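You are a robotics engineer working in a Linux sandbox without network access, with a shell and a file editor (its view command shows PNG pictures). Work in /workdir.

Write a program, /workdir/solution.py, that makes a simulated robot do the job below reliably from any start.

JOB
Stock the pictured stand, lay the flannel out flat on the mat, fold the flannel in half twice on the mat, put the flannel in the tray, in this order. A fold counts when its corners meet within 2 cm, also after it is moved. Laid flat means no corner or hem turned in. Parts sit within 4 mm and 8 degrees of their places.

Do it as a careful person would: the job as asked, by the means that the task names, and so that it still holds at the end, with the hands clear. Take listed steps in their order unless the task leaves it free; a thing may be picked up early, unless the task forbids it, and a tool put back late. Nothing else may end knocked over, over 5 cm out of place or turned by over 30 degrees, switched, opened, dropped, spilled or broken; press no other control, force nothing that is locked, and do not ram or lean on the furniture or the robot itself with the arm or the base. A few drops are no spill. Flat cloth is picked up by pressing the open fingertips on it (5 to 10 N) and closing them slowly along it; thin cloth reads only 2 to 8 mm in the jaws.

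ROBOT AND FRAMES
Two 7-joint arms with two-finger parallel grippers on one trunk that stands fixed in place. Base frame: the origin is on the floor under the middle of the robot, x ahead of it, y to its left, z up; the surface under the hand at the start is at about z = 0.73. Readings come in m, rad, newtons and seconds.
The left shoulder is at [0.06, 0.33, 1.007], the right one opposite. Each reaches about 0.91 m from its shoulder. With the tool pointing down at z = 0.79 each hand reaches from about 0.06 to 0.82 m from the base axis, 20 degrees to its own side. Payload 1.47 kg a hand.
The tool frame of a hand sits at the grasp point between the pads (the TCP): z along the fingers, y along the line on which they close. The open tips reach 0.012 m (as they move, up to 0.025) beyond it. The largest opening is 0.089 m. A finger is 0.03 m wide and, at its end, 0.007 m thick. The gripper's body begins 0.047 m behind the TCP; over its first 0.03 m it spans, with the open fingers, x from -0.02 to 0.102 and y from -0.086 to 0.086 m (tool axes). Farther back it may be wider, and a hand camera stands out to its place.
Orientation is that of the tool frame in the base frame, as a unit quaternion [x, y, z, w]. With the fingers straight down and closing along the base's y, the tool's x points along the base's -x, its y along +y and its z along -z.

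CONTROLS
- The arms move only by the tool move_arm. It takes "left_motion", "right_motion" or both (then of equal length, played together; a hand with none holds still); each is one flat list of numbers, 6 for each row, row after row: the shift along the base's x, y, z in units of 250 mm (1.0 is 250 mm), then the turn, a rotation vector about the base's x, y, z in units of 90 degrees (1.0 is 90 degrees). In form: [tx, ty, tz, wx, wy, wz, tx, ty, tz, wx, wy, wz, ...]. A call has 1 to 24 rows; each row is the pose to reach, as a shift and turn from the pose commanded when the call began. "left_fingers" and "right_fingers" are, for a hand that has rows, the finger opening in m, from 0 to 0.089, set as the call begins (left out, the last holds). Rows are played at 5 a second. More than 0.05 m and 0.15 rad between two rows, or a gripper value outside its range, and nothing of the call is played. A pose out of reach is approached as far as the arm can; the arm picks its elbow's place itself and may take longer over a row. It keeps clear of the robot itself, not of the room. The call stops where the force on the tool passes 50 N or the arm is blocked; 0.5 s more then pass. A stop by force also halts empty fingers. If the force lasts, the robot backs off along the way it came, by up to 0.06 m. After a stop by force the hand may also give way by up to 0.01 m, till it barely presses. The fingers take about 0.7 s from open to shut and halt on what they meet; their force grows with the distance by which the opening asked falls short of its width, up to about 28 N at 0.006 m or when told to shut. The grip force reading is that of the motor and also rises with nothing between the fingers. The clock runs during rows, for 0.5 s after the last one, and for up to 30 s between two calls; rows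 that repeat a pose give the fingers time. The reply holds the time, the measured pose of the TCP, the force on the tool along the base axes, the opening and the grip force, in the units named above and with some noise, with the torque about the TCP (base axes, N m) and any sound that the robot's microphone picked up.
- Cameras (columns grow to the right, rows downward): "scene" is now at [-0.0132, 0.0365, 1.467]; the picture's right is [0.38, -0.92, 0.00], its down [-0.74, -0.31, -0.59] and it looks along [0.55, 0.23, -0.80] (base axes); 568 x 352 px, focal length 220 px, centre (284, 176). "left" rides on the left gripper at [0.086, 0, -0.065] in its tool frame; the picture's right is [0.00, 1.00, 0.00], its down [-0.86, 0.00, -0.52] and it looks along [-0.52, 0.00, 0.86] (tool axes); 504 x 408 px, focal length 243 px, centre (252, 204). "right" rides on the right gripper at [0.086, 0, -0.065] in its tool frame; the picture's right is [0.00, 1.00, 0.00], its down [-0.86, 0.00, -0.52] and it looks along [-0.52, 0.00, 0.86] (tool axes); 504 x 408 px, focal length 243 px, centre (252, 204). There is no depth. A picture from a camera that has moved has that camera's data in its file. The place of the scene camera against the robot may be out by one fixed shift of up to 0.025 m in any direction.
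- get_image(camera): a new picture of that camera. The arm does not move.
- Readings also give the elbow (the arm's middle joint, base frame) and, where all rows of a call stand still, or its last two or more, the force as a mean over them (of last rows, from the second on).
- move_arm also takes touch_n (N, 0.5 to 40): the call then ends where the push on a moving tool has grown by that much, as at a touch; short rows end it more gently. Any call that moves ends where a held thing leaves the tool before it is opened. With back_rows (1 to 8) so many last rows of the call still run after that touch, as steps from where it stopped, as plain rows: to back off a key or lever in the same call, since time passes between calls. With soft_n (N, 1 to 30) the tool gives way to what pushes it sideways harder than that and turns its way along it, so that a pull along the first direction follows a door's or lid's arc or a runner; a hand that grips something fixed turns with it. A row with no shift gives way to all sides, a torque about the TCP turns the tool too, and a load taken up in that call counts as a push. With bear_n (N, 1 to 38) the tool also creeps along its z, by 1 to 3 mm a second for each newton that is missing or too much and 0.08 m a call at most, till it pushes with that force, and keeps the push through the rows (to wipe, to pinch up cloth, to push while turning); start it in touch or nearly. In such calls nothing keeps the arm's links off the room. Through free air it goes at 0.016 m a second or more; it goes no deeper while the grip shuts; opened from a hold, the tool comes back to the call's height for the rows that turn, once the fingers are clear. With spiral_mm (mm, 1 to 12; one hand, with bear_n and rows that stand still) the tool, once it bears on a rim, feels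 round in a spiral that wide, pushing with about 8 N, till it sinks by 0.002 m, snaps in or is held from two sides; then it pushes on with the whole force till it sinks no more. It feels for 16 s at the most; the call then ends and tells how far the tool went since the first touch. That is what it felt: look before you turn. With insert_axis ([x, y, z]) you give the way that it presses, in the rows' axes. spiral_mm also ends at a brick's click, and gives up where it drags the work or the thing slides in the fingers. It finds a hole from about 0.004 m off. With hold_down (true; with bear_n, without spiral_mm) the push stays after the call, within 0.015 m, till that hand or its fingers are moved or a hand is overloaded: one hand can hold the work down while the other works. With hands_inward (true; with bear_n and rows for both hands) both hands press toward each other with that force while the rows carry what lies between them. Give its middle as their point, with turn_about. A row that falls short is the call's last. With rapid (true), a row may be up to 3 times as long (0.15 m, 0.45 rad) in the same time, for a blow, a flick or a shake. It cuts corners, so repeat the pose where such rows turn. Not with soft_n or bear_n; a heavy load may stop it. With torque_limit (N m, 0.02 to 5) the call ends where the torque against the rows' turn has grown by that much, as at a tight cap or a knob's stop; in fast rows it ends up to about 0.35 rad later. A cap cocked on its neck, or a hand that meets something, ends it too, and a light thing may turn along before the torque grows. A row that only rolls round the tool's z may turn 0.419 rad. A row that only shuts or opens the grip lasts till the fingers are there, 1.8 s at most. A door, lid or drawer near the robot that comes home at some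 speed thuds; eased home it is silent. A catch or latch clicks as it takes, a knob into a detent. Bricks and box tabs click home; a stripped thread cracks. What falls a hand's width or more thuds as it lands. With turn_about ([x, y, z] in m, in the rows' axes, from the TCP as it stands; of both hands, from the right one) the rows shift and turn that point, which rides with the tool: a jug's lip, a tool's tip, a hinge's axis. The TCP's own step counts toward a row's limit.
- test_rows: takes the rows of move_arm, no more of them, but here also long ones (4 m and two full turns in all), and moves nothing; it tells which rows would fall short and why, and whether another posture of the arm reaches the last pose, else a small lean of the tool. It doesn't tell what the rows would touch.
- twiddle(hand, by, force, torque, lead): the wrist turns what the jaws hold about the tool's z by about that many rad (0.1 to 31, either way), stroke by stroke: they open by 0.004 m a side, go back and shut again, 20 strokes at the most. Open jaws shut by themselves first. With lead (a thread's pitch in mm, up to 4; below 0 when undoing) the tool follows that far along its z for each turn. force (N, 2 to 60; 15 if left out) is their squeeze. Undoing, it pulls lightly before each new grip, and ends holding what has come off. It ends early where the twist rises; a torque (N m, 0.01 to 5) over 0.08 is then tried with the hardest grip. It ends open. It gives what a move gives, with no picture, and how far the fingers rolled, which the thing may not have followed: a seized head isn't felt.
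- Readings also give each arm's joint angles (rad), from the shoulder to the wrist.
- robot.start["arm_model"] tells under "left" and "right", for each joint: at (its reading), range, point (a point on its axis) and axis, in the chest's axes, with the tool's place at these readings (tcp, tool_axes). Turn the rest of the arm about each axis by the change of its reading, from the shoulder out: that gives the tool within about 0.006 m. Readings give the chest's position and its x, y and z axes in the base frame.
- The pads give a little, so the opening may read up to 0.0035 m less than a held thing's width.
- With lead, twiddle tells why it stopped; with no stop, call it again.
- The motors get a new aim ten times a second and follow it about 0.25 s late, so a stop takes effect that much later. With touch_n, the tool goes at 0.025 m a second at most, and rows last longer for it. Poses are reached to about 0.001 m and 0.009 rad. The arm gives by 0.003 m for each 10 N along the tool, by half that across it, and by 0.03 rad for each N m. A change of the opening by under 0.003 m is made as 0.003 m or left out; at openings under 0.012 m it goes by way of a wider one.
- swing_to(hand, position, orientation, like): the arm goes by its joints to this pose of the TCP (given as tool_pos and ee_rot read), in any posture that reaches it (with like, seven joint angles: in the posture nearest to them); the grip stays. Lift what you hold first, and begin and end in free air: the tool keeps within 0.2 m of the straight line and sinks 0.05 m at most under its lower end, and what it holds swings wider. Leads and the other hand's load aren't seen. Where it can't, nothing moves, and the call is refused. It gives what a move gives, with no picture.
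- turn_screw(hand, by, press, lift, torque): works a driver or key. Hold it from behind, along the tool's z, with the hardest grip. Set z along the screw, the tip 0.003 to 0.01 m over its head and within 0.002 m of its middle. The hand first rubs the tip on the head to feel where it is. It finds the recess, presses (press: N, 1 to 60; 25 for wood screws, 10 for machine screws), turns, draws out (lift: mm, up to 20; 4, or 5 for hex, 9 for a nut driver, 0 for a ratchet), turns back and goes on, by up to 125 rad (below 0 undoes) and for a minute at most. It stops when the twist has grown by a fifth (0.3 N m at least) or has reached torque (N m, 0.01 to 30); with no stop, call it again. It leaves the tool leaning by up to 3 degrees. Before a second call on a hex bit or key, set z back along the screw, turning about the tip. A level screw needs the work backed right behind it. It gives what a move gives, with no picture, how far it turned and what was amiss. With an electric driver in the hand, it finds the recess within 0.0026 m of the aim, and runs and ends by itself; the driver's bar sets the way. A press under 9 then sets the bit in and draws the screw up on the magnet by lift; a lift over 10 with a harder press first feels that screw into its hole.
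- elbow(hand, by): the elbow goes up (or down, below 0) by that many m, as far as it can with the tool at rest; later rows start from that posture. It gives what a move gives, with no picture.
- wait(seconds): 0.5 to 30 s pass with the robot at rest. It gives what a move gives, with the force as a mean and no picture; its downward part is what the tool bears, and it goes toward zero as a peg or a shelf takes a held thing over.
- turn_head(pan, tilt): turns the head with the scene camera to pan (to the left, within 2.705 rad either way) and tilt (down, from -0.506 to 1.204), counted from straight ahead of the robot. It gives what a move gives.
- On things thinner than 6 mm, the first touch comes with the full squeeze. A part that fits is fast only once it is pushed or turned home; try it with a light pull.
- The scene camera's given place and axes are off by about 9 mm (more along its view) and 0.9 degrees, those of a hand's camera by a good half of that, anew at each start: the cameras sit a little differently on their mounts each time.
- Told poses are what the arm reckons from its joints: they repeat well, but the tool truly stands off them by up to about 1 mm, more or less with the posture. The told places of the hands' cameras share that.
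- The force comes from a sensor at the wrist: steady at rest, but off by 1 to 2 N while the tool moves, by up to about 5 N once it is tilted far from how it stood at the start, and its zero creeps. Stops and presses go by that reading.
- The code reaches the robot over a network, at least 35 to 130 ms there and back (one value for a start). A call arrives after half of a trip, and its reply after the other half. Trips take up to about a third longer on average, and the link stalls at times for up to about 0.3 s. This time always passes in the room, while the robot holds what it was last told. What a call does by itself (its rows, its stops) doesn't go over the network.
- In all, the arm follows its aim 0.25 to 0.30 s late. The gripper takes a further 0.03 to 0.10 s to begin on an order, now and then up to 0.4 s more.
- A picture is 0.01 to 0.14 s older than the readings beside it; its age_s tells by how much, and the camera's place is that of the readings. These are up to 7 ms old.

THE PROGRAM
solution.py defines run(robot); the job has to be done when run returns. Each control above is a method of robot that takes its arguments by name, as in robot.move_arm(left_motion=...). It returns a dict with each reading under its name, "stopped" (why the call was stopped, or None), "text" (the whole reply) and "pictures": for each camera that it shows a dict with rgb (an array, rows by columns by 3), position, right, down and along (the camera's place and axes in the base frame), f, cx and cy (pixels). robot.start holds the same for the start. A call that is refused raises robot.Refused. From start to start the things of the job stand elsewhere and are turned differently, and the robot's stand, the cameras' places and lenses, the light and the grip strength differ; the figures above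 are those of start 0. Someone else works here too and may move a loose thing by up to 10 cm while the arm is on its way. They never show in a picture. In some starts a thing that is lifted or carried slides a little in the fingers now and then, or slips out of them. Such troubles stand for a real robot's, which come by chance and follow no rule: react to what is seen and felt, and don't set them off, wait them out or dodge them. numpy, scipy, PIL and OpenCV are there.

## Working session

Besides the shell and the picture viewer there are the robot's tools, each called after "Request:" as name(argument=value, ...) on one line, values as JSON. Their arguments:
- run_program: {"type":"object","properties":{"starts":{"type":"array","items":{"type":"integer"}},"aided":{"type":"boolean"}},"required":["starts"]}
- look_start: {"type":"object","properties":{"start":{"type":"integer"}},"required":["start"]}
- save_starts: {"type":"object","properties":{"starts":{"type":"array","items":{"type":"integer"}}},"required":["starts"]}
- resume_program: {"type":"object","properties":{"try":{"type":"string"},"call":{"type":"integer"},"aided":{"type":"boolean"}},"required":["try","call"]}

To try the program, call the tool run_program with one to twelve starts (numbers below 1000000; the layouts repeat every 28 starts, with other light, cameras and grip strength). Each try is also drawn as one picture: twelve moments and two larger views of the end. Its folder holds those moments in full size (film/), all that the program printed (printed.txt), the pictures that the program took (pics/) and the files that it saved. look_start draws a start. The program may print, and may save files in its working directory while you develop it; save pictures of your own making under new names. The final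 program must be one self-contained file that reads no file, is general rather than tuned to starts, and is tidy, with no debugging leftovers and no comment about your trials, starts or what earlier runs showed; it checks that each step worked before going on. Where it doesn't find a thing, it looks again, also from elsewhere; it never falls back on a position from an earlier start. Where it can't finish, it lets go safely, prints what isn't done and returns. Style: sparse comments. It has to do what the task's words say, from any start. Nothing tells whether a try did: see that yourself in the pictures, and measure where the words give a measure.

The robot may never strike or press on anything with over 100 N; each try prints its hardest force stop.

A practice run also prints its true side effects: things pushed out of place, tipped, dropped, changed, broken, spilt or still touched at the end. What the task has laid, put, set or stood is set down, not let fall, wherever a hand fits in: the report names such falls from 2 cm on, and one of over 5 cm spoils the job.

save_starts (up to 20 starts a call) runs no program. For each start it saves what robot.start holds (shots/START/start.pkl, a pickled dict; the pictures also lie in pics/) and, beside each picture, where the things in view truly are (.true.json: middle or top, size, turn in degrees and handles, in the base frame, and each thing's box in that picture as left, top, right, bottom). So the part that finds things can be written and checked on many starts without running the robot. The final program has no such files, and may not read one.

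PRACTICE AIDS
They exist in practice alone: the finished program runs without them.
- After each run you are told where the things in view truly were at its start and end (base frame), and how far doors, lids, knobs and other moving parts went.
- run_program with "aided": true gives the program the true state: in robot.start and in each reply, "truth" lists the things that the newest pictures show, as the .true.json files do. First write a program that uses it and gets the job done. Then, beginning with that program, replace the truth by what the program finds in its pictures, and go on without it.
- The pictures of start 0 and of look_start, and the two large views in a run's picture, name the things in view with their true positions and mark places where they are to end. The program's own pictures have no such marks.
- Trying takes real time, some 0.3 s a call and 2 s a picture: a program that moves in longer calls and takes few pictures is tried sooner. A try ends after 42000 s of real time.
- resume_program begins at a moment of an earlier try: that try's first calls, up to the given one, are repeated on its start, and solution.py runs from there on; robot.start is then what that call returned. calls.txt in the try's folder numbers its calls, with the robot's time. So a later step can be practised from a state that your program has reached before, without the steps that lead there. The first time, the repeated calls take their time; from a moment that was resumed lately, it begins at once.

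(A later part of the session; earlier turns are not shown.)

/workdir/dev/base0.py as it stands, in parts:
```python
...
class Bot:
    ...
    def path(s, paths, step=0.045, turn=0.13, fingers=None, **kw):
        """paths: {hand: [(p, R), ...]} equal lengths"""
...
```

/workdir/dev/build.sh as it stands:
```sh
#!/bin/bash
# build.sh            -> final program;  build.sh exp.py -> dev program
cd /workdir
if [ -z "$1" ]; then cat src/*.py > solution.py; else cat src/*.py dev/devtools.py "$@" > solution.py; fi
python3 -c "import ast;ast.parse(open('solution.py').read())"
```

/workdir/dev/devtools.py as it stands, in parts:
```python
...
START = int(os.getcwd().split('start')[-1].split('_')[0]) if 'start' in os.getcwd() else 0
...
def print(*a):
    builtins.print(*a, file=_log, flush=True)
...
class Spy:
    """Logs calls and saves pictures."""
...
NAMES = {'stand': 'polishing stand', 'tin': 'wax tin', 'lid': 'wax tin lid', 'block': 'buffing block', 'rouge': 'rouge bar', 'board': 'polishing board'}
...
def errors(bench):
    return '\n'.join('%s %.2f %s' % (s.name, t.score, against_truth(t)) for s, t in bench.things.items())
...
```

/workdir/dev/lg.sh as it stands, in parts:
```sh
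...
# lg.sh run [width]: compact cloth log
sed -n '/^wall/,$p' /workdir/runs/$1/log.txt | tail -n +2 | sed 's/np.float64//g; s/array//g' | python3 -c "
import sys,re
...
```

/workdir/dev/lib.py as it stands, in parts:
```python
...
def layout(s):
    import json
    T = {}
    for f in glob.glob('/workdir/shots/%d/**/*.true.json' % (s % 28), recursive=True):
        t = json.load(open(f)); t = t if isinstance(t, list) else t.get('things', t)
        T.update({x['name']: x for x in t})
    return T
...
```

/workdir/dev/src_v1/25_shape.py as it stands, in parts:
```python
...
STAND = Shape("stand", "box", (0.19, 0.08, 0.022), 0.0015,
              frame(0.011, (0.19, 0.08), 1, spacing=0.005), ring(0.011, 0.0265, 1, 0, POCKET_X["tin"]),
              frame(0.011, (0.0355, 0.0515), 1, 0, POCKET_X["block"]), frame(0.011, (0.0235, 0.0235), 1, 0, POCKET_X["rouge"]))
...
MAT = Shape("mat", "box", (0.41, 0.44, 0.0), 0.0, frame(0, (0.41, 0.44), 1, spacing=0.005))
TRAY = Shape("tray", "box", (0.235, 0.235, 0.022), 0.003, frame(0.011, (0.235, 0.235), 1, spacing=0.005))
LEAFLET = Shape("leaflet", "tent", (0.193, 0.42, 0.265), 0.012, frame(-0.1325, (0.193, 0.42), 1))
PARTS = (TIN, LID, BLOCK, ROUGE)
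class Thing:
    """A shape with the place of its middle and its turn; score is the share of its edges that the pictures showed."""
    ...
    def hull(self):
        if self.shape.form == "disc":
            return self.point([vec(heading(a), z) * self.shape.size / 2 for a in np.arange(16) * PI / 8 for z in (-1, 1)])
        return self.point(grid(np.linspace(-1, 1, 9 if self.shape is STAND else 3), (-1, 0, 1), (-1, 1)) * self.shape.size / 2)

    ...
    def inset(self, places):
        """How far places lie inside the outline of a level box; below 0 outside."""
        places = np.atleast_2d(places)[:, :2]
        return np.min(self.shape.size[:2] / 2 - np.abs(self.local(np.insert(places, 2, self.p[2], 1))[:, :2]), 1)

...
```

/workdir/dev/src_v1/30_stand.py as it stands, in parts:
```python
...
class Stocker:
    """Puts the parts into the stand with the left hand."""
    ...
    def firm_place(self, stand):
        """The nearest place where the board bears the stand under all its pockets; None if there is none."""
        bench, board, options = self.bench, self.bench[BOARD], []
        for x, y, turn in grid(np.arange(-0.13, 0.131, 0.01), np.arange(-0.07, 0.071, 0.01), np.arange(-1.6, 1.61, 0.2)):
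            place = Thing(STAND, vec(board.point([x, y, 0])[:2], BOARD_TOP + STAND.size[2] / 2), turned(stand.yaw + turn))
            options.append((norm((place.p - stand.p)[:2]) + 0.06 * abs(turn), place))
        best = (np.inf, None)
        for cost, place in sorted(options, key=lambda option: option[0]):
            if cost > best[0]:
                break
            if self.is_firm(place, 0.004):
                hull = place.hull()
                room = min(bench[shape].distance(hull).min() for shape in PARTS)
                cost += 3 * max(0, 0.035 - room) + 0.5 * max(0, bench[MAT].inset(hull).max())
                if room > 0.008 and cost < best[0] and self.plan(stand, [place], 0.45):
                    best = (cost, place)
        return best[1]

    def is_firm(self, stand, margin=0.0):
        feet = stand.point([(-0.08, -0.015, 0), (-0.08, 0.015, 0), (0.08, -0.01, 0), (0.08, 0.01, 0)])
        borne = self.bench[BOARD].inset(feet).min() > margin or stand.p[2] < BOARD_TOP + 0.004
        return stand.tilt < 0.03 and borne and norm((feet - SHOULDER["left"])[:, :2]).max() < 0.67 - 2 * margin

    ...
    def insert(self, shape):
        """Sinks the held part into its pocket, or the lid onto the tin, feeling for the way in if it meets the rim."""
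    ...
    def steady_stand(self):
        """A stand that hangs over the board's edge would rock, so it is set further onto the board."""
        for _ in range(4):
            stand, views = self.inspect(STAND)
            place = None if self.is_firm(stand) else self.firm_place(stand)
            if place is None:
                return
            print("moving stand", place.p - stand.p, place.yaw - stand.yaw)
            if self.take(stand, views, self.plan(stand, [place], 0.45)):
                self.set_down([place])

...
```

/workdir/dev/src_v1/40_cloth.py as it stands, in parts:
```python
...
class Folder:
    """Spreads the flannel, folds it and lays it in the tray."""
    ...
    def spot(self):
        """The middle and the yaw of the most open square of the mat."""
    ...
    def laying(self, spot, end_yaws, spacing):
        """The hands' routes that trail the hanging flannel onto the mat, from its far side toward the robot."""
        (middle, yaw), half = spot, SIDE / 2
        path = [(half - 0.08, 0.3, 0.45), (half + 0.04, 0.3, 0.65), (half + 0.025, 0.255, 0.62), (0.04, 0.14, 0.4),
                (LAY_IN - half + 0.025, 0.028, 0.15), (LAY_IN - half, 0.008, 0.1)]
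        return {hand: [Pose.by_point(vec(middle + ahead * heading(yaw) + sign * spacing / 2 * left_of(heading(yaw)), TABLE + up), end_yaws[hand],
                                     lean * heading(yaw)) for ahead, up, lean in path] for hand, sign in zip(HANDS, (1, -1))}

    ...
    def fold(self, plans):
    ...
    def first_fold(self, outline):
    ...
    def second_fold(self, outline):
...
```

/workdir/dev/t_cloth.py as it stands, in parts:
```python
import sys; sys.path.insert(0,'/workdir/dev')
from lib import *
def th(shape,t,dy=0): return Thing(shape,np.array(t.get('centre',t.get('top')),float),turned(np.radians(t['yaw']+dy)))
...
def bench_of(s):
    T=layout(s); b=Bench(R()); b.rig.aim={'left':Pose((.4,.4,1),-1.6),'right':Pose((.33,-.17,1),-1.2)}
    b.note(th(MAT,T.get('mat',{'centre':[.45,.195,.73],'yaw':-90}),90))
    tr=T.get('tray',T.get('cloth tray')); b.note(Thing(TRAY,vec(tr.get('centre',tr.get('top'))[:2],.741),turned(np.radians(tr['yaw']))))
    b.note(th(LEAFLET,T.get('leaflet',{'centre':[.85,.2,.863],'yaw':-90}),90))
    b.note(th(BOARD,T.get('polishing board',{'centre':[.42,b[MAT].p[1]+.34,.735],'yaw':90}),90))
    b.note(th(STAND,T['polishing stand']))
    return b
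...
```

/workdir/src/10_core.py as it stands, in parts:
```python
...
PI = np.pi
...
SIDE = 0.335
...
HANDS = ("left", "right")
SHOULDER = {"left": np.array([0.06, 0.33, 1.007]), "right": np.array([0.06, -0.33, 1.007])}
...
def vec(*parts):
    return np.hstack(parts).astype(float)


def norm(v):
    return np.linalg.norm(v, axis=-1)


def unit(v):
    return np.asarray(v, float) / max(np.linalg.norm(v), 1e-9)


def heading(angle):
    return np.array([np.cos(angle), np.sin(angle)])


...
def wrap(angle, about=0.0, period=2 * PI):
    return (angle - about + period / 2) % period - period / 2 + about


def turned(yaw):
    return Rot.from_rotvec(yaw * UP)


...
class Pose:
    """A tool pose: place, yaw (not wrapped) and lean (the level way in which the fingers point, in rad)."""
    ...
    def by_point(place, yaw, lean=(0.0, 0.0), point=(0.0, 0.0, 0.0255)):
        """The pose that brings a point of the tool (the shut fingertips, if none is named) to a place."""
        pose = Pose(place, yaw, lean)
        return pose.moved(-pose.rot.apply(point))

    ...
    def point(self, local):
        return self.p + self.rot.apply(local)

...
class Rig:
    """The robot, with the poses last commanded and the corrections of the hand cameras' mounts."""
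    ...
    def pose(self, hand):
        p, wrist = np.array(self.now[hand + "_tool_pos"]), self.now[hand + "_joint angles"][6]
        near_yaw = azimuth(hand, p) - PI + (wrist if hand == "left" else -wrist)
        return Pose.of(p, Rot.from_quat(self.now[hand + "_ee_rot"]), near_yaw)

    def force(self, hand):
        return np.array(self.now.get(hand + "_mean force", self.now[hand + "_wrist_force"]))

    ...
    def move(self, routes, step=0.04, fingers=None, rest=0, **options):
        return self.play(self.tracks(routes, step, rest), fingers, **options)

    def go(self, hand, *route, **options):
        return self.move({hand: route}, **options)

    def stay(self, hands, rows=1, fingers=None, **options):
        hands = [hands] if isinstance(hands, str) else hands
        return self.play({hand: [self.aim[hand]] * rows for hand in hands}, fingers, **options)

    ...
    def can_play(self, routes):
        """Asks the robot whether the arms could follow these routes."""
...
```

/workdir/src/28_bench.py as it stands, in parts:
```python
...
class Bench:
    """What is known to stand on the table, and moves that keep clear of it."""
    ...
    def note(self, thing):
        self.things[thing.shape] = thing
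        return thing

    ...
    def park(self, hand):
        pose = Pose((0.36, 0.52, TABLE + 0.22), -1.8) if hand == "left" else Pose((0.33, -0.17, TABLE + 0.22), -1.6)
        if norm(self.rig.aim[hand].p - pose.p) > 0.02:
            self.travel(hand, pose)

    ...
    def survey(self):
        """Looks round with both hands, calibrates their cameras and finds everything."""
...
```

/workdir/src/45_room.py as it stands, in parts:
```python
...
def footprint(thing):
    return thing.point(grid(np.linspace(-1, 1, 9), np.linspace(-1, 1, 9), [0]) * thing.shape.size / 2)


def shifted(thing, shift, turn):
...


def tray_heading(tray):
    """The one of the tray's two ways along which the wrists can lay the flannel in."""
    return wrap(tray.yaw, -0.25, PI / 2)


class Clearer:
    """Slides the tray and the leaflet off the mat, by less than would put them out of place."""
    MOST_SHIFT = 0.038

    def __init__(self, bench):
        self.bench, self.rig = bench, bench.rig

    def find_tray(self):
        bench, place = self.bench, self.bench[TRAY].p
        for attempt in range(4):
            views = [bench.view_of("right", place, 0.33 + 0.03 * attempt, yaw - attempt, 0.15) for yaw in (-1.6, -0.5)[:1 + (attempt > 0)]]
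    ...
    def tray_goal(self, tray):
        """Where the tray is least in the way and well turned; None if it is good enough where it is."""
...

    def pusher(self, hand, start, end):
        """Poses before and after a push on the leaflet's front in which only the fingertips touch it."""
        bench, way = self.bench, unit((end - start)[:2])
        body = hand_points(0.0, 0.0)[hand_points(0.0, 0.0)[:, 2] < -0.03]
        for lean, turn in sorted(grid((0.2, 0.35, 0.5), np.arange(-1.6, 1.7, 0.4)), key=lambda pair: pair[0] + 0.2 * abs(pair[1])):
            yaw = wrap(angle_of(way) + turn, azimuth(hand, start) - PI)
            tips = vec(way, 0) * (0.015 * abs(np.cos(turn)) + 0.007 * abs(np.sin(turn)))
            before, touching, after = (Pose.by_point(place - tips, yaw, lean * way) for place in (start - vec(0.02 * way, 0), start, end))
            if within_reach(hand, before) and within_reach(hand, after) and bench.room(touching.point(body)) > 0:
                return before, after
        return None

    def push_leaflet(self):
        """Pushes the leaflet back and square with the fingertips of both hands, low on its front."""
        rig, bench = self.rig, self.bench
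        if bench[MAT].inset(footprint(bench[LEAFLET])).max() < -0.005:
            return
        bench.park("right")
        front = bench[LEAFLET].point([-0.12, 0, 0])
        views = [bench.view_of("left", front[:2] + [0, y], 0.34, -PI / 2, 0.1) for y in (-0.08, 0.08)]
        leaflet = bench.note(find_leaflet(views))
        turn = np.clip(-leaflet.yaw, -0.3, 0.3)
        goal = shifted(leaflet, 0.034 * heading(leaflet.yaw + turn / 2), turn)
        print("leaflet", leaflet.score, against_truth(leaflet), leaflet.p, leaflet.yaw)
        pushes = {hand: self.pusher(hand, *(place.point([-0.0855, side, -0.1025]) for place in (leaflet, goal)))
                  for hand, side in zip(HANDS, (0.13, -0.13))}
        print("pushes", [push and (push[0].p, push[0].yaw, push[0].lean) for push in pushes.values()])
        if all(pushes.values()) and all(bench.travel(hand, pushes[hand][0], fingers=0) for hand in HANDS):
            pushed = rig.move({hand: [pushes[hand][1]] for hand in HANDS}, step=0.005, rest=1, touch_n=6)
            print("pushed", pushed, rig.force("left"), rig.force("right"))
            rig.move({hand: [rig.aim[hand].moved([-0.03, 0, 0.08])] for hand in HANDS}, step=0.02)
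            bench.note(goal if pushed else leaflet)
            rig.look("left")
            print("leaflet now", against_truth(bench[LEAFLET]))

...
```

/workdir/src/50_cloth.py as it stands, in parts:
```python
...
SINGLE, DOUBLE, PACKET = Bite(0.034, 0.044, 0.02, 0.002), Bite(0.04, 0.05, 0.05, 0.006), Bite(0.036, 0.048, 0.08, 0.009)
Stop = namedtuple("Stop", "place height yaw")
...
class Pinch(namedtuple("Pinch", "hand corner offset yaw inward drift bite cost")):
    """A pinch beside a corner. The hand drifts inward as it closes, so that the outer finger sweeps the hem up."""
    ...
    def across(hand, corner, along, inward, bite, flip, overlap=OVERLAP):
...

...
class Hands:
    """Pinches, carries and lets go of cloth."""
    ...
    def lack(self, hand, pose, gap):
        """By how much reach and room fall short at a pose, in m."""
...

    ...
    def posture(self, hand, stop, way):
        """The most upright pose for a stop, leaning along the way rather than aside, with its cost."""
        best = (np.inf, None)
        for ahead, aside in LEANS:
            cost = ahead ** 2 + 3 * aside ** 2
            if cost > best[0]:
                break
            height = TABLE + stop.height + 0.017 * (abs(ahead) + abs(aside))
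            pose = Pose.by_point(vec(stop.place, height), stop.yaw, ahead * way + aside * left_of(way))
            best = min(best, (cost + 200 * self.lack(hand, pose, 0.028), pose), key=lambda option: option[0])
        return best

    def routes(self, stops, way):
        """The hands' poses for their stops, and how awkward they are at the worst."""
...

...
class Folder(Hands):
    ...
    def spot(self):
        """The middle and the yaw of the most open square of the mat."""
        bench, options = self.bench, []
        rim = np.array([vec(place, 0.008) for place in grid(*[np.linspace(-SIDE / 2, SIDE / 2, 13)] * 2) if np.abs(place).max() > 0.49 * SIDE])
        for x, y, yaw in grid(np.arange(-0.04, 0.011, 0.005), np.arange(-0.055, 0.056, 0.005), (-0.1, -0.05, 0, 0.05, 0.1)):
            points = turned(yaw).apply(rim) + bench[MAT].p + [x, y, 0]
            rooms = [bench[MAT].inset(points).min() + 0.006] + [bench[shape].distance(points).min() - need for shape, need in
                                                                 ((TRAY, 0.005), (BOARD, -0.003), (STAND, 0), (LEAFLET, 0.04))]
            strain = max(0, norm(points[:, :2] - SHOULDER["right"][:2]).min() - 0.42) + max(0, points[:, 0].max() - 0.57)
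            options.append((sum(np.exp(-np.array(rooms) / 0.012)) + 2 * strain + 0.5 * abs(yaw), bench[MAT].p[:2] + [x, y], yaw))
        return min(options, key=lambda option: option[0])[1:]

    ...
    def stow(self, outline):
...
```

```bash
        def room(drag):
            points = np.array([vec(place - way * (drag + SIDE / 2), TABLE + 0.01) for place in np.linspace(*ends, 9)])
            return min(self.bench[MAT].inset(points).min(), self.bench[TRAY].distance(points).min() - 0.005)

        return [drag for drag in (0, 0.04, 0.07, 0.1, 0.13, 0.16) if drag == 0 or room(drag) > 0.005]

    def first_fold(self, outline):
        near_left, near_right, far_right, far_left = outline.corners
        drags = self.drags((near_left, far_left), unit(near_left - near_right))
        return self.fold({"left": far_right, "right": near_right}, {"left": far_left, "right": near_left}, SINGLE, drags)

    def second_fold(self, outline):
        near_left, near_right, far_right, far_left = outline.box
        drags = self.drags((far_left, far_right), unit(far_left - near_left))
        return self.fold({"left": near_left, "right": near_right}, {"left": far_left, "right": far_right}, DOUBLE, drags)

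    # ---- into the tray

    def stowing(self, pair, tray):
        """The stops that lift the packet by its crease, carry it over and trail it into the tray."""
        across, middle = pair["left"].held - pair["right"].held, (pair["left"].held + pair["right"].held) / 2
        facing, goal, length = angle_of(across) - PI / 2, tray_heading(tray), SIDE / 2 - PACKET.depth
        lift = [(0.005, 0.03), (0.03, 0.08), (0.075, 0.14), (0.085, 0.195)]
        lay = [(0.08, 0.195), (0.083, length + 0.014), (0.066, length - 0.004), (0.025, 0.004 + 0.68 * length),
               (-0.025, 0.004 + 0.33 * length), (0.083 - length, 0.026), (0.079 - length, 0.016)]
        path = [(middle + ahead * heading(facing), up, facing) for ahead, up in lift] + [(tray.p[:2] + ahead * heading(goal), up, goal) for ahead, up in lay]
        return {hand: [Stop(abreast(place, turn, norm(across))[hand], up, pair[hand].yaw + turn - facing) for place, up, turn in path] for hand in HANDS}

    def stow(self, outline):
        near_left, near_right, _, far_left = outline.box
        tray, way, along = Clearer(self.bench).find_tray(), unit(far_left - near_left), unit(near_right - near_left)
        self.skip = [TRAY]
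        options = {"left": [Pinch.across("left", near_left, along, way, PACKET, 0)], "right": [Pinch.across("right", near_right, -along, way, PACKET, 0)]}
        cost, pair = self.best_pair(options, lambda pair: self.stowing(pair, tray), way, 50)
        print("stow plan", cost, tray_heading(tray))
        if pair is None or not self.take_both(pair):
            return False
        pair, way = dict(self.holding), heading(tray_heading(tray))
        if not self.carry({hand: stops[:5] for hand, stops in self.stowing(pair, tray).items()}, way, 0.022, rest=2):
            return False
        seen = find_level(TRAY, [self.rig.look(hand) for hand in HANDS], tray.p, np.arange(0, PI / 2, 0.04))
        print("tray from above", seen.score, against_truth(seen), cloth_truth())
        if seen.score > 0.3 and norm(seen.p - tray.p) < 0.13:
            tray = self.bench.note(seen)
            way = heading(tray_heading(tray))
        if not self.carry({hand: stops[4:] for hand, stops in self.stowing(pair, tray).items()}, way, 0.015, rest=2):
            return False
        debug_look(self, "in")
        self.release(-way, 0.017, 0.034, 0.022)
        self.place = tray.p[:2]
        return True

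    def run(self):
        self.bench.lowest = TABLE + 0.13
        Clearer(self.bench).run()
        outline = self.spread()
        self.bench.lowest = TABLE
        self.first_fold(outline)
        self.put_back()
        outline = self.look(DOUBLE)
        if not outline.is_rectangle(SIDE / 2, SIDE):
            raise Trouble("first fold")
        self.second_fold(outline)
        self.put_back()
        outline = self.look(PACKET)
        if not outline.is_rectangle(SIDE / 2, SIDE / 2):
            raise Trouble("second fold")
        self.stow(outline)
        self.put_back()
        self.look(PACKET)

PASSES = 5
E
cat >> dev/devtools.py <<'E'
def corner_truth(p):
    t = TRUTH.get('flannel')
    if not t: return ''
    c = np.array(t['own_corners']); k = np.argmin(norm(c[:, :2] - p))
    return 'c%d%s' % (k, np.round((c[k] - vec(p, TABLE)) * 1000).astype(int).tolist())
E
echo "def corner_truth(p): return ''" >> dev/lib.py
cat > dev/exp_c2.py <<'E'

def run(robot):
    rig = Rig(Spy(robot)); bench = Bench(rig)
    try:
        bench.survey()
        print(errors(bench), '\nwall', bench.wall - bench[MAT].p[1], rig.mount)
        if START // 28 % 2:
            Stocker(bench).run()
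        Folder(bench).run()
        print('DONE', rig.now['t'])
    except Exception:
        import traceback; print(traceback.format_exc()[-400:])
E
dev/build.sh dev/exp_c2.py; cat dev/exp_survey.py; ls runs/00[89]* | head -30
```

```text
def run(robot):
    rig = Rig(Spy(robot))
    L = [viewpoint((0.45, 0.58), 0.40, -0.3, 0.15), viewpoint((0.45, 0.55), 0.38, -1.7, 0.3), viewpoint((0.42, 0.57), 0.36, -3.1, 0.3), viewpoint((0.45, 0.58), 0.33, -4.5, 0.4)]
    R = [viewpoint((0.45, 0.08), 0.40, 0.2, 0.3), viewpoint((0.42, -0.10), 0.36, -1.3, 0.2), viewpoint((0.36, -0.05), 0.33, -2.8, 0.3), viewpoint((0.40, 0.05), 0.36, -4.3, 0.4)]
    for l, r in zip(L, R):
        print(l.p, r.p, wrist_slack('left', l), wrist_slack('right', r), reach_slack('left', l), reach_slack('right', r))
        print(rig.can_play({'left': [l], 'right': [r]}))
        rig.move({'left': [l], 'right': [r]}, fingers=OPEN, rest=2)
        rig.look('left'); rig.look('right')
    rig.move({'left': [viewpoint((0.43, 0.22), 0.44, -PI / 2, 0.05)], 'right': [Pose([0.3, -0.25, 1.0], -PI / 2)]}, rest=2)
    rig.look('left')
    for name, z in (('polishing stand', 0.2), ('wax tin', 0.18), ('wax tin lid', 0.17), ('buffing block', 0.18), ('rouge bar', 0.2)):
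        c = np.array(TRUTH[name]['centre']); az = azimuth('left', c)
        for yaw in (az - 0.7, az - 2.0):
            v = viewpoint(c, z, yaw, 0.4)
            rig.go('left', v.at_height(max(v.p[2], 0.9)), v, rest=2)
            rig.look('left')
        rig.go('left', v.at_height(0.9))
runs/008_start1:
calls.txt
film
film.png
log.txt
p003_left_run.pkl
p004_right_run.pkl
p007_left_run.pkl
p008_right_run.pkl
p011_left_run.pkl
p012_right_run.pkl
p015_left_run.pkl
p016_right_run.pkl
p019_left_run.pkl
p021_left_run.pkl
p023_left_run.pkl
p026_left_run.pkl
p028_left_run.pkl
p031_left_run.pkl
p033_left_run.pkl
p036_left_run.pkl
p038_left_run.pkl
p041_left_run.pkl
p043_left_run.pkl
pics
printed.txt
solution.py
trace.txt

runs/008_start10:
```

```bash
cd /workdir; cat > dev/t_plan.py <<'E'
import sys; sys.path.insert(0,'/workdir/dev')
from t_cloth import *
class Stopped(Exception): pass
def plan_only(f):
    got={}
    def take_both(pair): got['pair']=pair; return False
    f.take_both=take_both
    return got
import builtins, lib
for s in map(int, sys.argv[1:] or range(28)):
    b=bench_of(s); b.wall=b[MAT].p[1]+.6; t0=time.time(); c=Clearer(b); out=['%2d'%s]
    tray=b[TRAY]; g=c.tray_goal(tray)
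    if g: out.append('tray %.3f %.2f ->th %.2f in %.3f'%(norm(g.p-tray.p),wrap(g.yaw-tray.yaw),tray_heading(g),b[MAT].inset(footprint(g)).max())); b.note(g)
    else: out.append('tray stays th %.2f in %.3f'%(tray_heading(tray),b[MAT].inset(footprint(tray)).max()))
    L=b[LEAFLET]; L=b.note(Thing(LEAFLET,L.p,turned(wrap(L.yaw,0,PI))))
    if b[MAT].inset(footprint(L)).max()>-.005:
        turn=np.clip(-L.yaw,-.3,.3); goal=shifted(L,.034*heading(L.yaw+turn/2),turn)
        P=[c.pusher(h,*(p.point([-.0855,side,-.1025]) for p in (L,goal))) for h,side in zip(HANDS,(.13,-.13))]
        out.append('push %s'%[p and (round(p[0].yaw,1),round(float(norm(p[0].lean)),2)) for p in P]); b.note(goal)
    st=b[STAND]; intr=b[MAT].inset(st.hull()).max()
    if intr>.02: b.note(shifted(st,(0,intr),0)); out.append('stand %.3f'%intr)
    f=Folder(b); spot=f.spot(); m,psi=spot; out.append('spot %s %.2f'%(np.round(m-b[MAT].p[:2],3),psi))
    C=np.array([m+turned(psi).apply([x*SIDE/2,y*SIDE/2,0])[:2] for x,y in ((-1,1),(-1,-1),(1,-1),(1,1))])
    pair={'left':Pinch.across('left',C[0],unit(C[1]-C[0]),heading(psi),SINGLE,0),'right':Pinch.across('right',C[1],unit(C[0]-C[1]),heading(psi),SINGLE,0)}
    r,cost=f.routes(f.laying(pair,spot,.311),heading(psi)); out.append('lay %.2f'%cost)
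    O=type('O',(),{}); o=O(); o.corners=C; got=plan_only(f); logs=[]
    f.fold.__func__.__globals__['print']=lambda *a: logs.append(a)
    f.first_fold(o); _,cost,drag,ps=logs[-1]; out.append('f1 %.2f d%.2f %s'%(cost,drag,ps and [round(p[2],2) for p in ps]))
    w=unit(C[0]-C[1]); o.box=np.array([C[0],C[0]-w*.17,C[3]-w*.17,C[3]])-w*drag
    f.second_fold(o); _,cost,drag,ps=logs[-1]; out.append('f2 %.2f d%.2f %s'%(cost,drag,ps and [round(p[2],2) for p in ps]))
    w=unit(C[3]-C[0]); B=o.box; o.box=np.array([B[3]-w*.17,B[2]-w*.17,B[2],B[3]])-w*drag
    Clearer.find_tray=lambda self: self.bench[TRAY]
    f.stow(o); out.append('stow %.2f'%logs[-1][1])
    builtins.print(' | '.join(out).replace('np.float64',''),'%.0fs'%(time.time()-t0),flush=True)
E
(python3 dev/t_plan.py $(seq 0 13) > /tmp/a.txt 2>&1 &) ; python3 dev/t_plan.py $(seq 14 27) > /tmp/b.txt 2>&1; sleep 20; cat /tmp/a.txt /tmp/b.txt
```

```text
 0 | tray stays th -0.05 in -0.033 | spot [-0.01  -0.025] 0.00 | lay 0.40 | f1 0.12 d0.04 [(0.0), (0.0)] | f2 0.20 d0.04 [(0.0), (0.0)] | stow 0.07 1s
 1 | tray 0.038 -0.40 ->th 0.00 in 0.030 | spot [0.   0.01] 0.00 | lay 0.19 | f1 0.07 d0.00 [(0.0), (0.0)] | f2 0.20 d0.04 [(0.0), (0.0)] | stow 0.04 1s
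 2 | tray 0.038 -0.15 ->th 0.02 in 0.008 | spot [-0.005  0.005] 0.00 | lay 0.16 | f1 0.04 d0.00 [(0.0), (0.0)] | f2 0.15 d0.04 [(0.0), (0.0)] | stow 0.04 1s
 3 | tray 0.010 0.05 ->th -0.05 in 0.000 | push [(-0.6, 0.5), (-0.3, 0.2)] | spot [-0.035  0.01 ] 0.00 | lay 0.09 | f1 0.74 d0.00 [(0.7), (0.0)] | f2 inf d0.00 None | stow 0.07 1s
 4 | tray 0.038 0.10 ->th -0.00 in 0.016 | spot [-0.005  0.015] 0.00 | lay 0.52 | f1 0.21 d0.07 [(0.0), (0.0)] | f2 0.26 d0.07 [(0.0), (0.0)] | stow 0.04 1s
 5 | tray 0.028 0.00 ->th -0.47 in -0.003 | stand 0.041 | spot [ 0.    -0.005] 0.00 | lay 0.16 | f1 0.04 d0.00 [(0.0), (0.0)] | f2 0.15 d0.04 [(0.0), (0.0)] | stow 0.04 1s
 6 | tray 0.038 0.05 ->th -0.09 in -0.002 | spot [ 0. -0.] 0.00 | lay 0.16 | f1 0.04 d0.00 [(0.0), (0.0)] | f2 0.15 d0.04 [(0.0), (0.0)] | stow 0.04 1s
 7 | tray 0.000 -0.20 ->th 0.11 in -0.005 | spot [-0.005 -0.005] 0.00 | lay 0.38 | f1 0.23 d0.07 [(0.0), (0.0)] | f2 0.20 d0.04 [(0.0), (0.0)] | stow 0.07 1s
 8 | tray 0.038 0.40 ->th -0.16 in 0.016 | spot [-0.01  0.01] 0.00 | lay 0.28 | f1 0.17 d0.04 [(0.0), (0.0)] | f2 0.20 d0.04 [(0.0), (0.0)] | stow 0.07 1s
 9 | tray stays th -0.03 in -0.017 | push [(-5.8, 0.2), None] | stand 0.077 | spot [-0.02 -0.01] 0.00 | lay 0.09 | f1 0.36 d0.00 [(0.32), (0.0)] | f2 0.72 d0.00 [(0.0), (0.0)] | stow 0.04 1s
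10 | tray 0.000 -0.20 ->th 0.06 in -0.001 | spot [-0.005 -0.005] 0.00 | lay 0.65 | f1 0.27 d0.10 [(0.0), (0.0)] | f2 0.26 d0.07 [(0.0), (0.0)] | stow 0.04 2s
11 | tray 0.038 -0.15 ->th 0.02 in 0.027 | push [None, None] | spot [-0.005  0.02 ] 0.00 | lay 0.49 | f1 0.29 d0.10 [(0.0), (0.0)] | f2 0.20 d0.04 [(0.0), (0.0)] | stow 0.07 3s
12 | tray 0.038 -0.20 ->th 0.01 in 0.034 | push [(-0.5, 0.35), (-0.3, 0.2)] | spot [-0.01   0.025] 0.00 | lay 0.19 | f1 0.09 d0.00 [(0.0), (0.0)] | f2 0.20 d0.04 [(0.0), (0.0)] | stow 0.07 1s
13 | tray stays th -0.03 in -0.031 | push [(-5.8, 0.35), (-0.2, 0.2)] | stand 0.077 | spot [-0.025 -0.02 ] 0.00 | lay 0.07 | f1 0.36 d0.00 [(0.32), (0.0)] | f2 inf d0.00 None | stow 0.04 1s
14 | tray 0.038 0.10 ->th -0.02 in 0.057 | push [(-0.4, 0.35), (-0.0, 0.35)] | spot [-0.02   0.035] 0.00 | lay 0.28 | f1 0.53 d0.07 [(0.32), (0.0)] | f2 0.48 d0.04 [(0.0), (0.0)] | stow 0.04 2s
15 | tray stays th -0.12 in -0.022 | spot [ 0.   -0.01] 0.00 | lay 0.12 | f1 0.04 d0.00 [(0.0), (0.0)] | f2 0.15 d0.04 [(0.0), (0.0)] | stow 0.04 1s
16 | tray 0.038 -0.30 ->th -0.00 in 0.021 | stand 0.055 | spot [-0.02  0.01] 0.00 | lay 0.12 | f1 0.09 d0.04 [(0.0), (0.0)] | f2 0.67 d0.00 [(0.0), (0.0)] | stow 0.04 0s
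17 | tray 0.019 0.10 ->th -0.04 in 0.000 | push [(-6.0, 0.2), (-0.3, 0.5)] | stand 0.038 | spot [-0.005 -0.   ] 0.00 | lay 0.16 | f1 0.04 d0.00 [(0.0), (0.0)] | f2 0.15 d0.04 [(0.0), (0.0)] | stow 0.04 1s
18 | tray 0.038 0.30 ->th -0.01 in 0.051 | stand 0.057 | spot [-0.01   0.025] 0.00 | lay 0.19 | f1 0.09 d0.00 [(0.0), (0.0)] | f2 0.20 d0.04 [(0.0), (0.0)] | stow 0.07 1s
19 | tray 0.038 0.05 ->th 0.02 in 0.067 | stand 0.046 | spot [-0.02   0.035] 0.00 | lay 0.48 | f1 0.49 d0.13 [(0.0), (0.0)] | f2 0.59 d0.00 [(0.0), (0.0)] | stow 0.07 4s
20 | tray stays th 0.03 in 0.010 | spot [-0.005  0.005] 0.00 | lay 0.16 | f1 0.04 d0.00 [(0.0), (0.0)] | f2 0.15 d0.04 [(0.0), (0.0)] | stow 0.04 1s
21 | tray 0.038 0.10 ->th 0.01 in 0.061 | spot [-0.015  0.03 ] 0.00 | lay 0.19 | f1 0.29 d0.04 [(0.0), (0.0)] | f2 0.22 d0.00 [(0.0), (0.0)] | stow 0.07 1s
22 | tray 0.038 0.20 ->th 0.01 in 0.030 | push [(-0.6, 0.5), (-0.3, 0.2)] | spot [-0.02   0.035] 0.00 | lay 0.12 | f1 0.42 d0.04 [(0.32), (0.0)] | f2 0.38 d0.00 [(0.0), (0.0)] | stow 0.01 1s
23 | tray 0.038 -0.40 ->th 0.14 in 0.046 | spot [-0.015  0.03 ] 0.00 | lay 0.19 | f1 0.09 d0.00 [(0.0), (0.0)] | f2 0.20 d0.04 [(0.0), (0.0)] | stow 0.07 1s
24 | tray 0.038 -0.30 ->th -0.02 in 0.033 | push [(-5.8, 0.35), (0.1, 0.2)] | spot [-0.015  0.02 ] 0.00 | lay 0.16 | f1 0.41 d0.00 [(0.32), (0.0)] | f2 0.20 d0.04 [(0.0), (0.0)] | stow 0.04 1s
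25 | tray 0.038 0.35 ->th 0.02 in 0.054 | spot [-0.015  0.02 ] 0.00 | lay 0.16 | f1 0.29 d0.04 [(0.0), (0.0)] | f2 0.25 d0.00 [(0.0), (0.0)] | stow 0.04 1s
26 | tray 0.038 0.00 ->th -0.44 in 0.000 | stand 0.061 | spot [-0.005 -0.   ] 0.00 | lay 0.16 | f1 0.04 d0.00 [(0.0), (0.0)] | f2 0.15 d0.04 [(0.0), (0.0)] | stow 0.04 1s
27 | tray 0.038 -0.05 ->th -0.02 in 0.069 | push [(-5.8, 0.2), None] | stand 0.067 | spot [-0.03   0.035] 0.00 | lay 0.16 | f1 inf d0.00 None | f2 inf d0.00 None | stow 0.12 0s
```

```bash
cd /workdir; python3 - <<'E'
import re
def sub(f,a,b):
    s=open(f).read(); assert s.count(a)==1,(f,a,s.count(a)); open(f,'w').write(s.replace(a,b))
f='src/45_room.py'
sub(f,'''    def pusher(self, hand, start, end):
        """Poses before and after a push on the leaflet's front in which only the fingertips touch it."""
        bench, way = self.bench, unit((end - start)[:2])
''','''    def pusher(self, hand, start, end):
        """Poses before and after a push on the leaflet's front in which only the fingertips touch it."""
        bench, way = self.bench, heading(self.bench[LEAFLET].yaw)
''')
sub(f,'MOST_SHIFT = 0.038','MOST_SHIFT = 0.042')
sub(f,'.max() < -0.005:','.max() < 0.003:')
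f='src/50_cloth.py'
sub(f,'''best = min(best, (cost + 200 * self.lack(hand, pose, 0.028), pose), key=lambda option: option[0])
        return best
''','''best = min(best, (cost + 200 * self.lack(hand, pose, 0.028), pose), key=lambda option: option[0])
        crossed = max(0, -stop.place[1] * np.sign(SHOULDER[hand][1]) - 0.27)
        return best[0] + 8 * crossed, best[1]
''')
sub(f,'((TRAY, 0.005),','((TRAY, 0.02),')
sub(f,'(0, 0.04, 0.07, 0.1, 0.13, 0.16) if','(0, 0.04, 0.07, 0.1, 0.13, 0.15, 0.17) if')
f='src/30_stand.py'
sub(f,'''        """The nearest place where the board bears the stand under all its pockets; None if there is none."""
''','''        """The nearest place off the mat where the board bears the stand under all its pockets; None if it had best stay."""
''')
sub(f,'''        best = (np.inf, None)
        for cost, place in sorted(options, key=lambda option: option[0]):''','''        best = (self.in_the_way(stand) - 0.04 if self.is_firm(stand) else np.inf, None)
        for cost, place in sorted(options, key=lambda option: option[0]):''')
sub(f,'''0.5 * max(0, bench[MAT].inset(hull).max())''','''self.in_the_way(place)''')
sub(f,'''    def is_firm(self''','''    def in_the_way(self, stand):
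        return 6 * max(0, self.bench[MAT].inset(stand.hull()).max() - 0.012)

    def is_firm(self''')
sub(f,'''place = None if self.is_firm(stand) else self.firm_place(stand)''','''place = self.firm_place(stand)''')
sub(f,'''"""A stand that hangs over the board's edge would rock, so it is set further onto the board."""''','''"""A stand that hangs over the board's edge would rock or be in the flannel's way, so it is set further onto the board."""''')
E
cat > dev/t_stand.py <<'E'
import sys; sys.path.insert(0,'/workdir/dev')
from t_cloth import *
for s in map(int, sys.argv[1:]):
    b=bench_of(s); T=layout(s); b.wall=b[MAT].p[1]+.6; t0=time.time()
    for sh in PARTS:
        t=T.get(NAMES[sh.name],{'centre':[0,2,.75],'yaw':0}); b.note(th(sh,t))
    st=Stocker(b); S=b[STAND]; tilt=T['polishing stand']['tilt']
    if tilt>1: st.is_firm=lambda stand,margin=0,f=st.is_firm: stand is not S and f(stand,margin)
    p=st.firm_place(S)
    print(s,'firm',st.is_firm(S),'tilt',tilt,'in %.3f'%b[MAT].inset(S.hull()).max(), p and ('-> %s turn %.1f in %.3f'%((p.p-S.p)[:2].round(3),wrap(p.yaw-S.yaw),b[MAT].inset(p.hull()).max())),'%.1fs'%(time.time()-t0),flush=True)
E
(python3 dev/t_stand.py $(seq 0 13) > /tmp/a.txt 2>&1 &) ; python3 dev/t_stand.py $(seq 14 27) > /tmp/b.txt 2>&1; sleep 5; cat /tmp/a.txt /tmp/b.txt;  python3 dev/t_plan.py 1 3 9 13 14 16 19 21 22 27
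```

```text
0 firm False tilt 0 in -0.098 -> [-0.072  0.   ] turn -0.0 in -0.098 0.4s
1 firm False tilt 9 in -0.049 -> [-0.04  -0.039] turn -0.0 in -0.010 0.3s
2 firm False tilt 0 in -0.063 -> [-0.043 -0.028] turn 0.6 in -0.029 0.4s
3 firm False tilt 0 in -0.040 -> [-0.036 -0.004] turn 0.6 in -0.029 0.4s
4 firm False tilt 5 in -0.093 -> [-0.096  0.002] turn -0.0 in -0.096 0.4s
5 firm False tilt 0 in 0.041 -> [-0.018  0.036] turn -0.2 in -0.009 0.3s
6 firm False tilt 0 in -0.086 -> [-0.053 -0.008] turn -0.0 in -0.078 0.3s
7 firm False tilt 0 in -0.121 -> [ 0.005 -0.079] turn -0.0 in -0.042 0.3s
8 firm False tilt 5 in -0.014 -> [-0.089 -0.02 ] turn 0.4 in -0.009 0.6s
9 firm False tilt 0 in 0.077 -> [-0.026  0.049] turn 0.8 in -0.002 0.5s
10 firm False tilt 0 in -0.050 -> [-0.043 -0.01 ] turn -0.2 in -0.037 0.3s
11 firm False tilt 5 in -0.138 -> [-0.002 -0.044] turn 0.8 in -0.137 0.4s
12 firm False tilt 0 in -0.078 -> [-0.036 -0.029] turn -0.2 in -0.053 0.4s
13 firm False tilt 0 in 0.077 -> [-0.04   0.062] turn 0.4 in 0.010 0.6s
14 firm False tilt 10 in -0.083 -> [-0.044 -0.039] turn -0.0 in -0.044 0.3s
15 firm False tilt 0 in -0.034 -> [-0.032 -0.004] turn 0.4 in -0.018 0.3s
16 firm False tilt 0 in 0.055 -> [-0.023  0.051] turn 0.2 in -0.000 0.4s
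17 firm False tilt 0 in 0.038 -> [-0.017  0.027] turn -0.4 in 0.006 0.4s
18 firm False tilt 0 in 0.057 -> [-0.068  0.066] turn -0.0 in -0.009 0.5s
19 firm False tilt 0 in 0.046 -> [-0.022  0.054] turn -0.0 in -0.008 0.3s
20 firm False tilt 0 in -0.069 -> [-0.028 -0.001] turn 1.0 in -0.045 0.4s
21 firm True tilt 0 in -0.012 None 0.3s
22 firm False tilt 0 in -0.057 -> [-0.054 -0.045] turn 0.2 in -0.006 0.4s
23 firm False tilt 0 in -0.096 -> [-0.049 -0.036] turn -0.2 in -0.065 0.5s
24 firm False tilt 0 in -0.079 -> [-0.194 -0.038] turn -0.0 in -0.041 1.3s
25 firm False tilt 0 in -0.045 -> [-0.029 -0.042] turn -0.0 in -0.004 0.3s
26 firm False tilt 0 in 0.061 -> [-0.014  0.076] turn -0.0 in -0.015 0.3s
27 firm False tilt 0 in 0.067 -> [0.003 0.071] turn -0.0 in -0.004 0.3s
 1 | tray 0.042 -0.40 ->th 0.00 in 0.026 | spot [0.    0.015] 0.00 | lay 0.19 | f1 0.26 d0.13 [(0.0), (0.0)] | f2 0.01 d0.00 [(0.0), (0.0)] | stow 0.00 2s
 3 | tray 0.011 0.05 ->th -0.05 in -0.001 | push [(-6.0, 0.35), (-0.1, 0.2)] | spot [-0.035  0.015] 0.00 | lay 0.12 | f1 1.76 d0.00 [(0.7), (0.0)] | f2 inf d0.00 None | stow 0.07 1s
 9 | tray stays th -0.03 in -0.017 | push [(-6.0, 0.2), (-0.1, 0.35)] | stand 0.077 | spot [-0.02 -0.  ] 0.00 | lay 0.12 | f1 0.58 d0.13 [(0.32), (0.0)] | f2 0.08 d0.00 [(0.0), (0.0)] | stow 0.00 1s
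13 | tray stays th -0.03 in -0.031 | push [(-6.0, 0.35), (-0.1, 0.2)] | stand 0.077 | spot [-0.025 -0.01 ] 0.00 | lay 0.09 | f1 0.57 d0.10 [(0.32), (0.0)] | f2 0.08 d0.04 [(0.0), (0.0)] | stow 0.00 1s
14 | tray 0.042 0.10 ->th -0.02 in 0.053 | push [(-0.4, 0.35), (-0.0, 0.35)] | spot [-0.025  0.04 ] 0.00 | lay 0.28 | f1 0.85 d0.17 [(0.0), (0.0)] | f2 0.34 d0.00 [(0.0), (0.0)] | stow 0.00 4s
16 | tray 0.042 -0.30 ->th -0.00 in 0.017 | stand 0.055 | spot [-0.02   0.015] 0.00 | lay 0.12 | f1 0.58 d0.13 [(0.32), (0.0)] | f2 0.04 d0.00 [(0.0), (0.0)] | stow 0.00 2s
19 | tray 0.042 0.05 ->th 0.02 in 0.063 | stand 0.046 | spot [-0.02  0.04] 0.00 | lay 0.48 | f1 1.01 d0.17 [(0.0), (0.0)] | f2 0.67 d0.00 [(0.0), (0.0)] | stow 0.04 7s
21 | tray 0.042 0.10 ->th 0.01 in 0.057 | spot [-0.02   0.035] 0.00 | lay 0.19 | f1 0.30 d0.15 [(0.0), (0.0)] | f2 0.00 d0.00 [(0.0), (0.0)] | stow 0.00 2s
22 | tray 0.042 0.20 ->th 0.01 in 0.026 | push [(-6.0, 0.35), (-0.1, 0.2)] | spot [-0.02   0.035] 0.00 | lay 0.12 | f1 0.53 d0.10 [(0.32), (0.0)] | f2 0.08 d0.00 [(0.0), (0.0)] | stow 0.00 1s
27 | tray 0.042 -0.05 ->th -0.02 in 0.065 | push [(-6.0, 0.2), (-0.1, 0.35)] | stand 0.067 | spot [-0.03  0.04] 0.00 | lay 0.16 | f1 0.68 d0.17 [(0.3), (0.0)] | f2 0.08 d0.04 [(0.0), (0.0)] | stow 0.00 3s
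```

```bash
cd /workdir; python3 - <<'E'
def sub(f,a,b):
    s=open(f).read(); assert s.count(a)==1,(f,a,s.count(a)); open(f,'w').write(s.replace(a,b))
sub('src/45_room.py','0.034 * heading','0.039 * heading')
sub('src/25_shape.py','(0.193, 0.42, 0.265), 0.012','(0.193, 0.42, 0.265), 0.009')
sub('src/30_stand.py','''options.append((norm((place.p - stand.p)[:2]) + 0.06 * abs(turn), place))''','''shift = norm((place.p - stand.p)[:2])
            options.append((shift + 0.06 * abs(turn) + 0.04 * (shift > 0.046 or abs(turn) > 0.5), place))''')
sub('dev/t_plan.py','.034*','.039*')
E
cat > dev/sub.py <<'E'
def sub(f,a,b):
    f='/workdir/'+f; s=open(f).read(); assert s.count(a)==1,(f,a,s.count(a)); open(f,'w').write(s.replace(a,b))
E
python3 dev/t_plan.py 3 13 27
cat > dev/exp_c2.py <<'E'

def probe(rig, bench):
    """Free-air reach tests."""
    bench.park('right')
    rig.go('left', Pose((.35, .33, .87), -PI / 2), rest=2)
    for y in (.2, .27, .33, .39, .45):
        print('left', y, [[int(rig.can_play({'left': [Pose.by_point((x, y, .74), -PI / 2, (lean, 0))]})) for x in (.2, .22, .24, .26, .28)] for lean in (-.3, -.15, 0, .1)])
    rig.move({'left': [Pose((.58, .1, .9), -PI)], 'right': [Pose((.28, .05, .9), 0.0)]}, rest=2)
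    for y in (.2, .27, .31, .35, .39, .42):
        f = Hands(bench)
        r, c = f.routes({'left': [Stop(vec(.58, y), .11, -PI)], 'right': [Stop(vec(.27, y), .11, 0.0)]}, vec(0, 1))
        ok = rig.move(r, step=.02, rest=2, touch_n=6)
        print('cross', y, c, ok, r['right'][0].lean, rig.pose('right').p - r['right'][0].p, rig.now['left_elbow'], rig.now['right_elbow'], rig.force('right'))
        rig.robot.get_image(camera='scene')

def run(robot):
    rig = Rig(Spy(robot)); bench = Bench(rig)
    try:
        bench.survey()
        print(errors(bench), '\nwall', bench.wall - bench[MAT].p[1], rig.mount)
        if START == 20:
            return probe(rig, bench)
        if START // 28 % 2:
            Stocker(bench).run()
        Folder(bench).run()
        print('DONE', rig.now['t'])
    except Exception:
        import traceback; print(traceback.format_exc()[-400:])
E
dev/build.sh dev/exp_c2.py
```

```text
 3 | tray 0.011 0.05 ->th -0.05 in -0.001 | push [(-6.0, 0.2), (-0.1, 0.2)] | spot [-0.03   0.015] 0.00 | lay 0.12 | f1 0.64 d0.15 [(0.3), (0.0)] | f2 0.08 d0.04 [(0.0), (0.0)] | stow 0.00 2s
13 | tray stays th -0.03 in -0.031 | push [(-6.0, 0.2), (-0.1, 0.2)] | stand 0.077 | spot [-0.02 -0.01] 0.00 | lay 0.09 | f1 0.55 d0.10 [(0.32), (0.0)] | f2 0.08 d0.04 [(0.0), (0.0)] | stow 0.00 1s
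27 | tray 0.042 -0.05 ->th -0.02 in 0.065 | push [(-6.0, 0.2), (-0.1, 0.2)] | stand 0.067 | spot [-0.025  0.04 ] 0.00 | lay 0.17 | f1 0.68 d0.17 [(0.3), (0.0)] | f2 0.08 d0.04 [(0.0), (0.0)] | stow 0.00 3s
```

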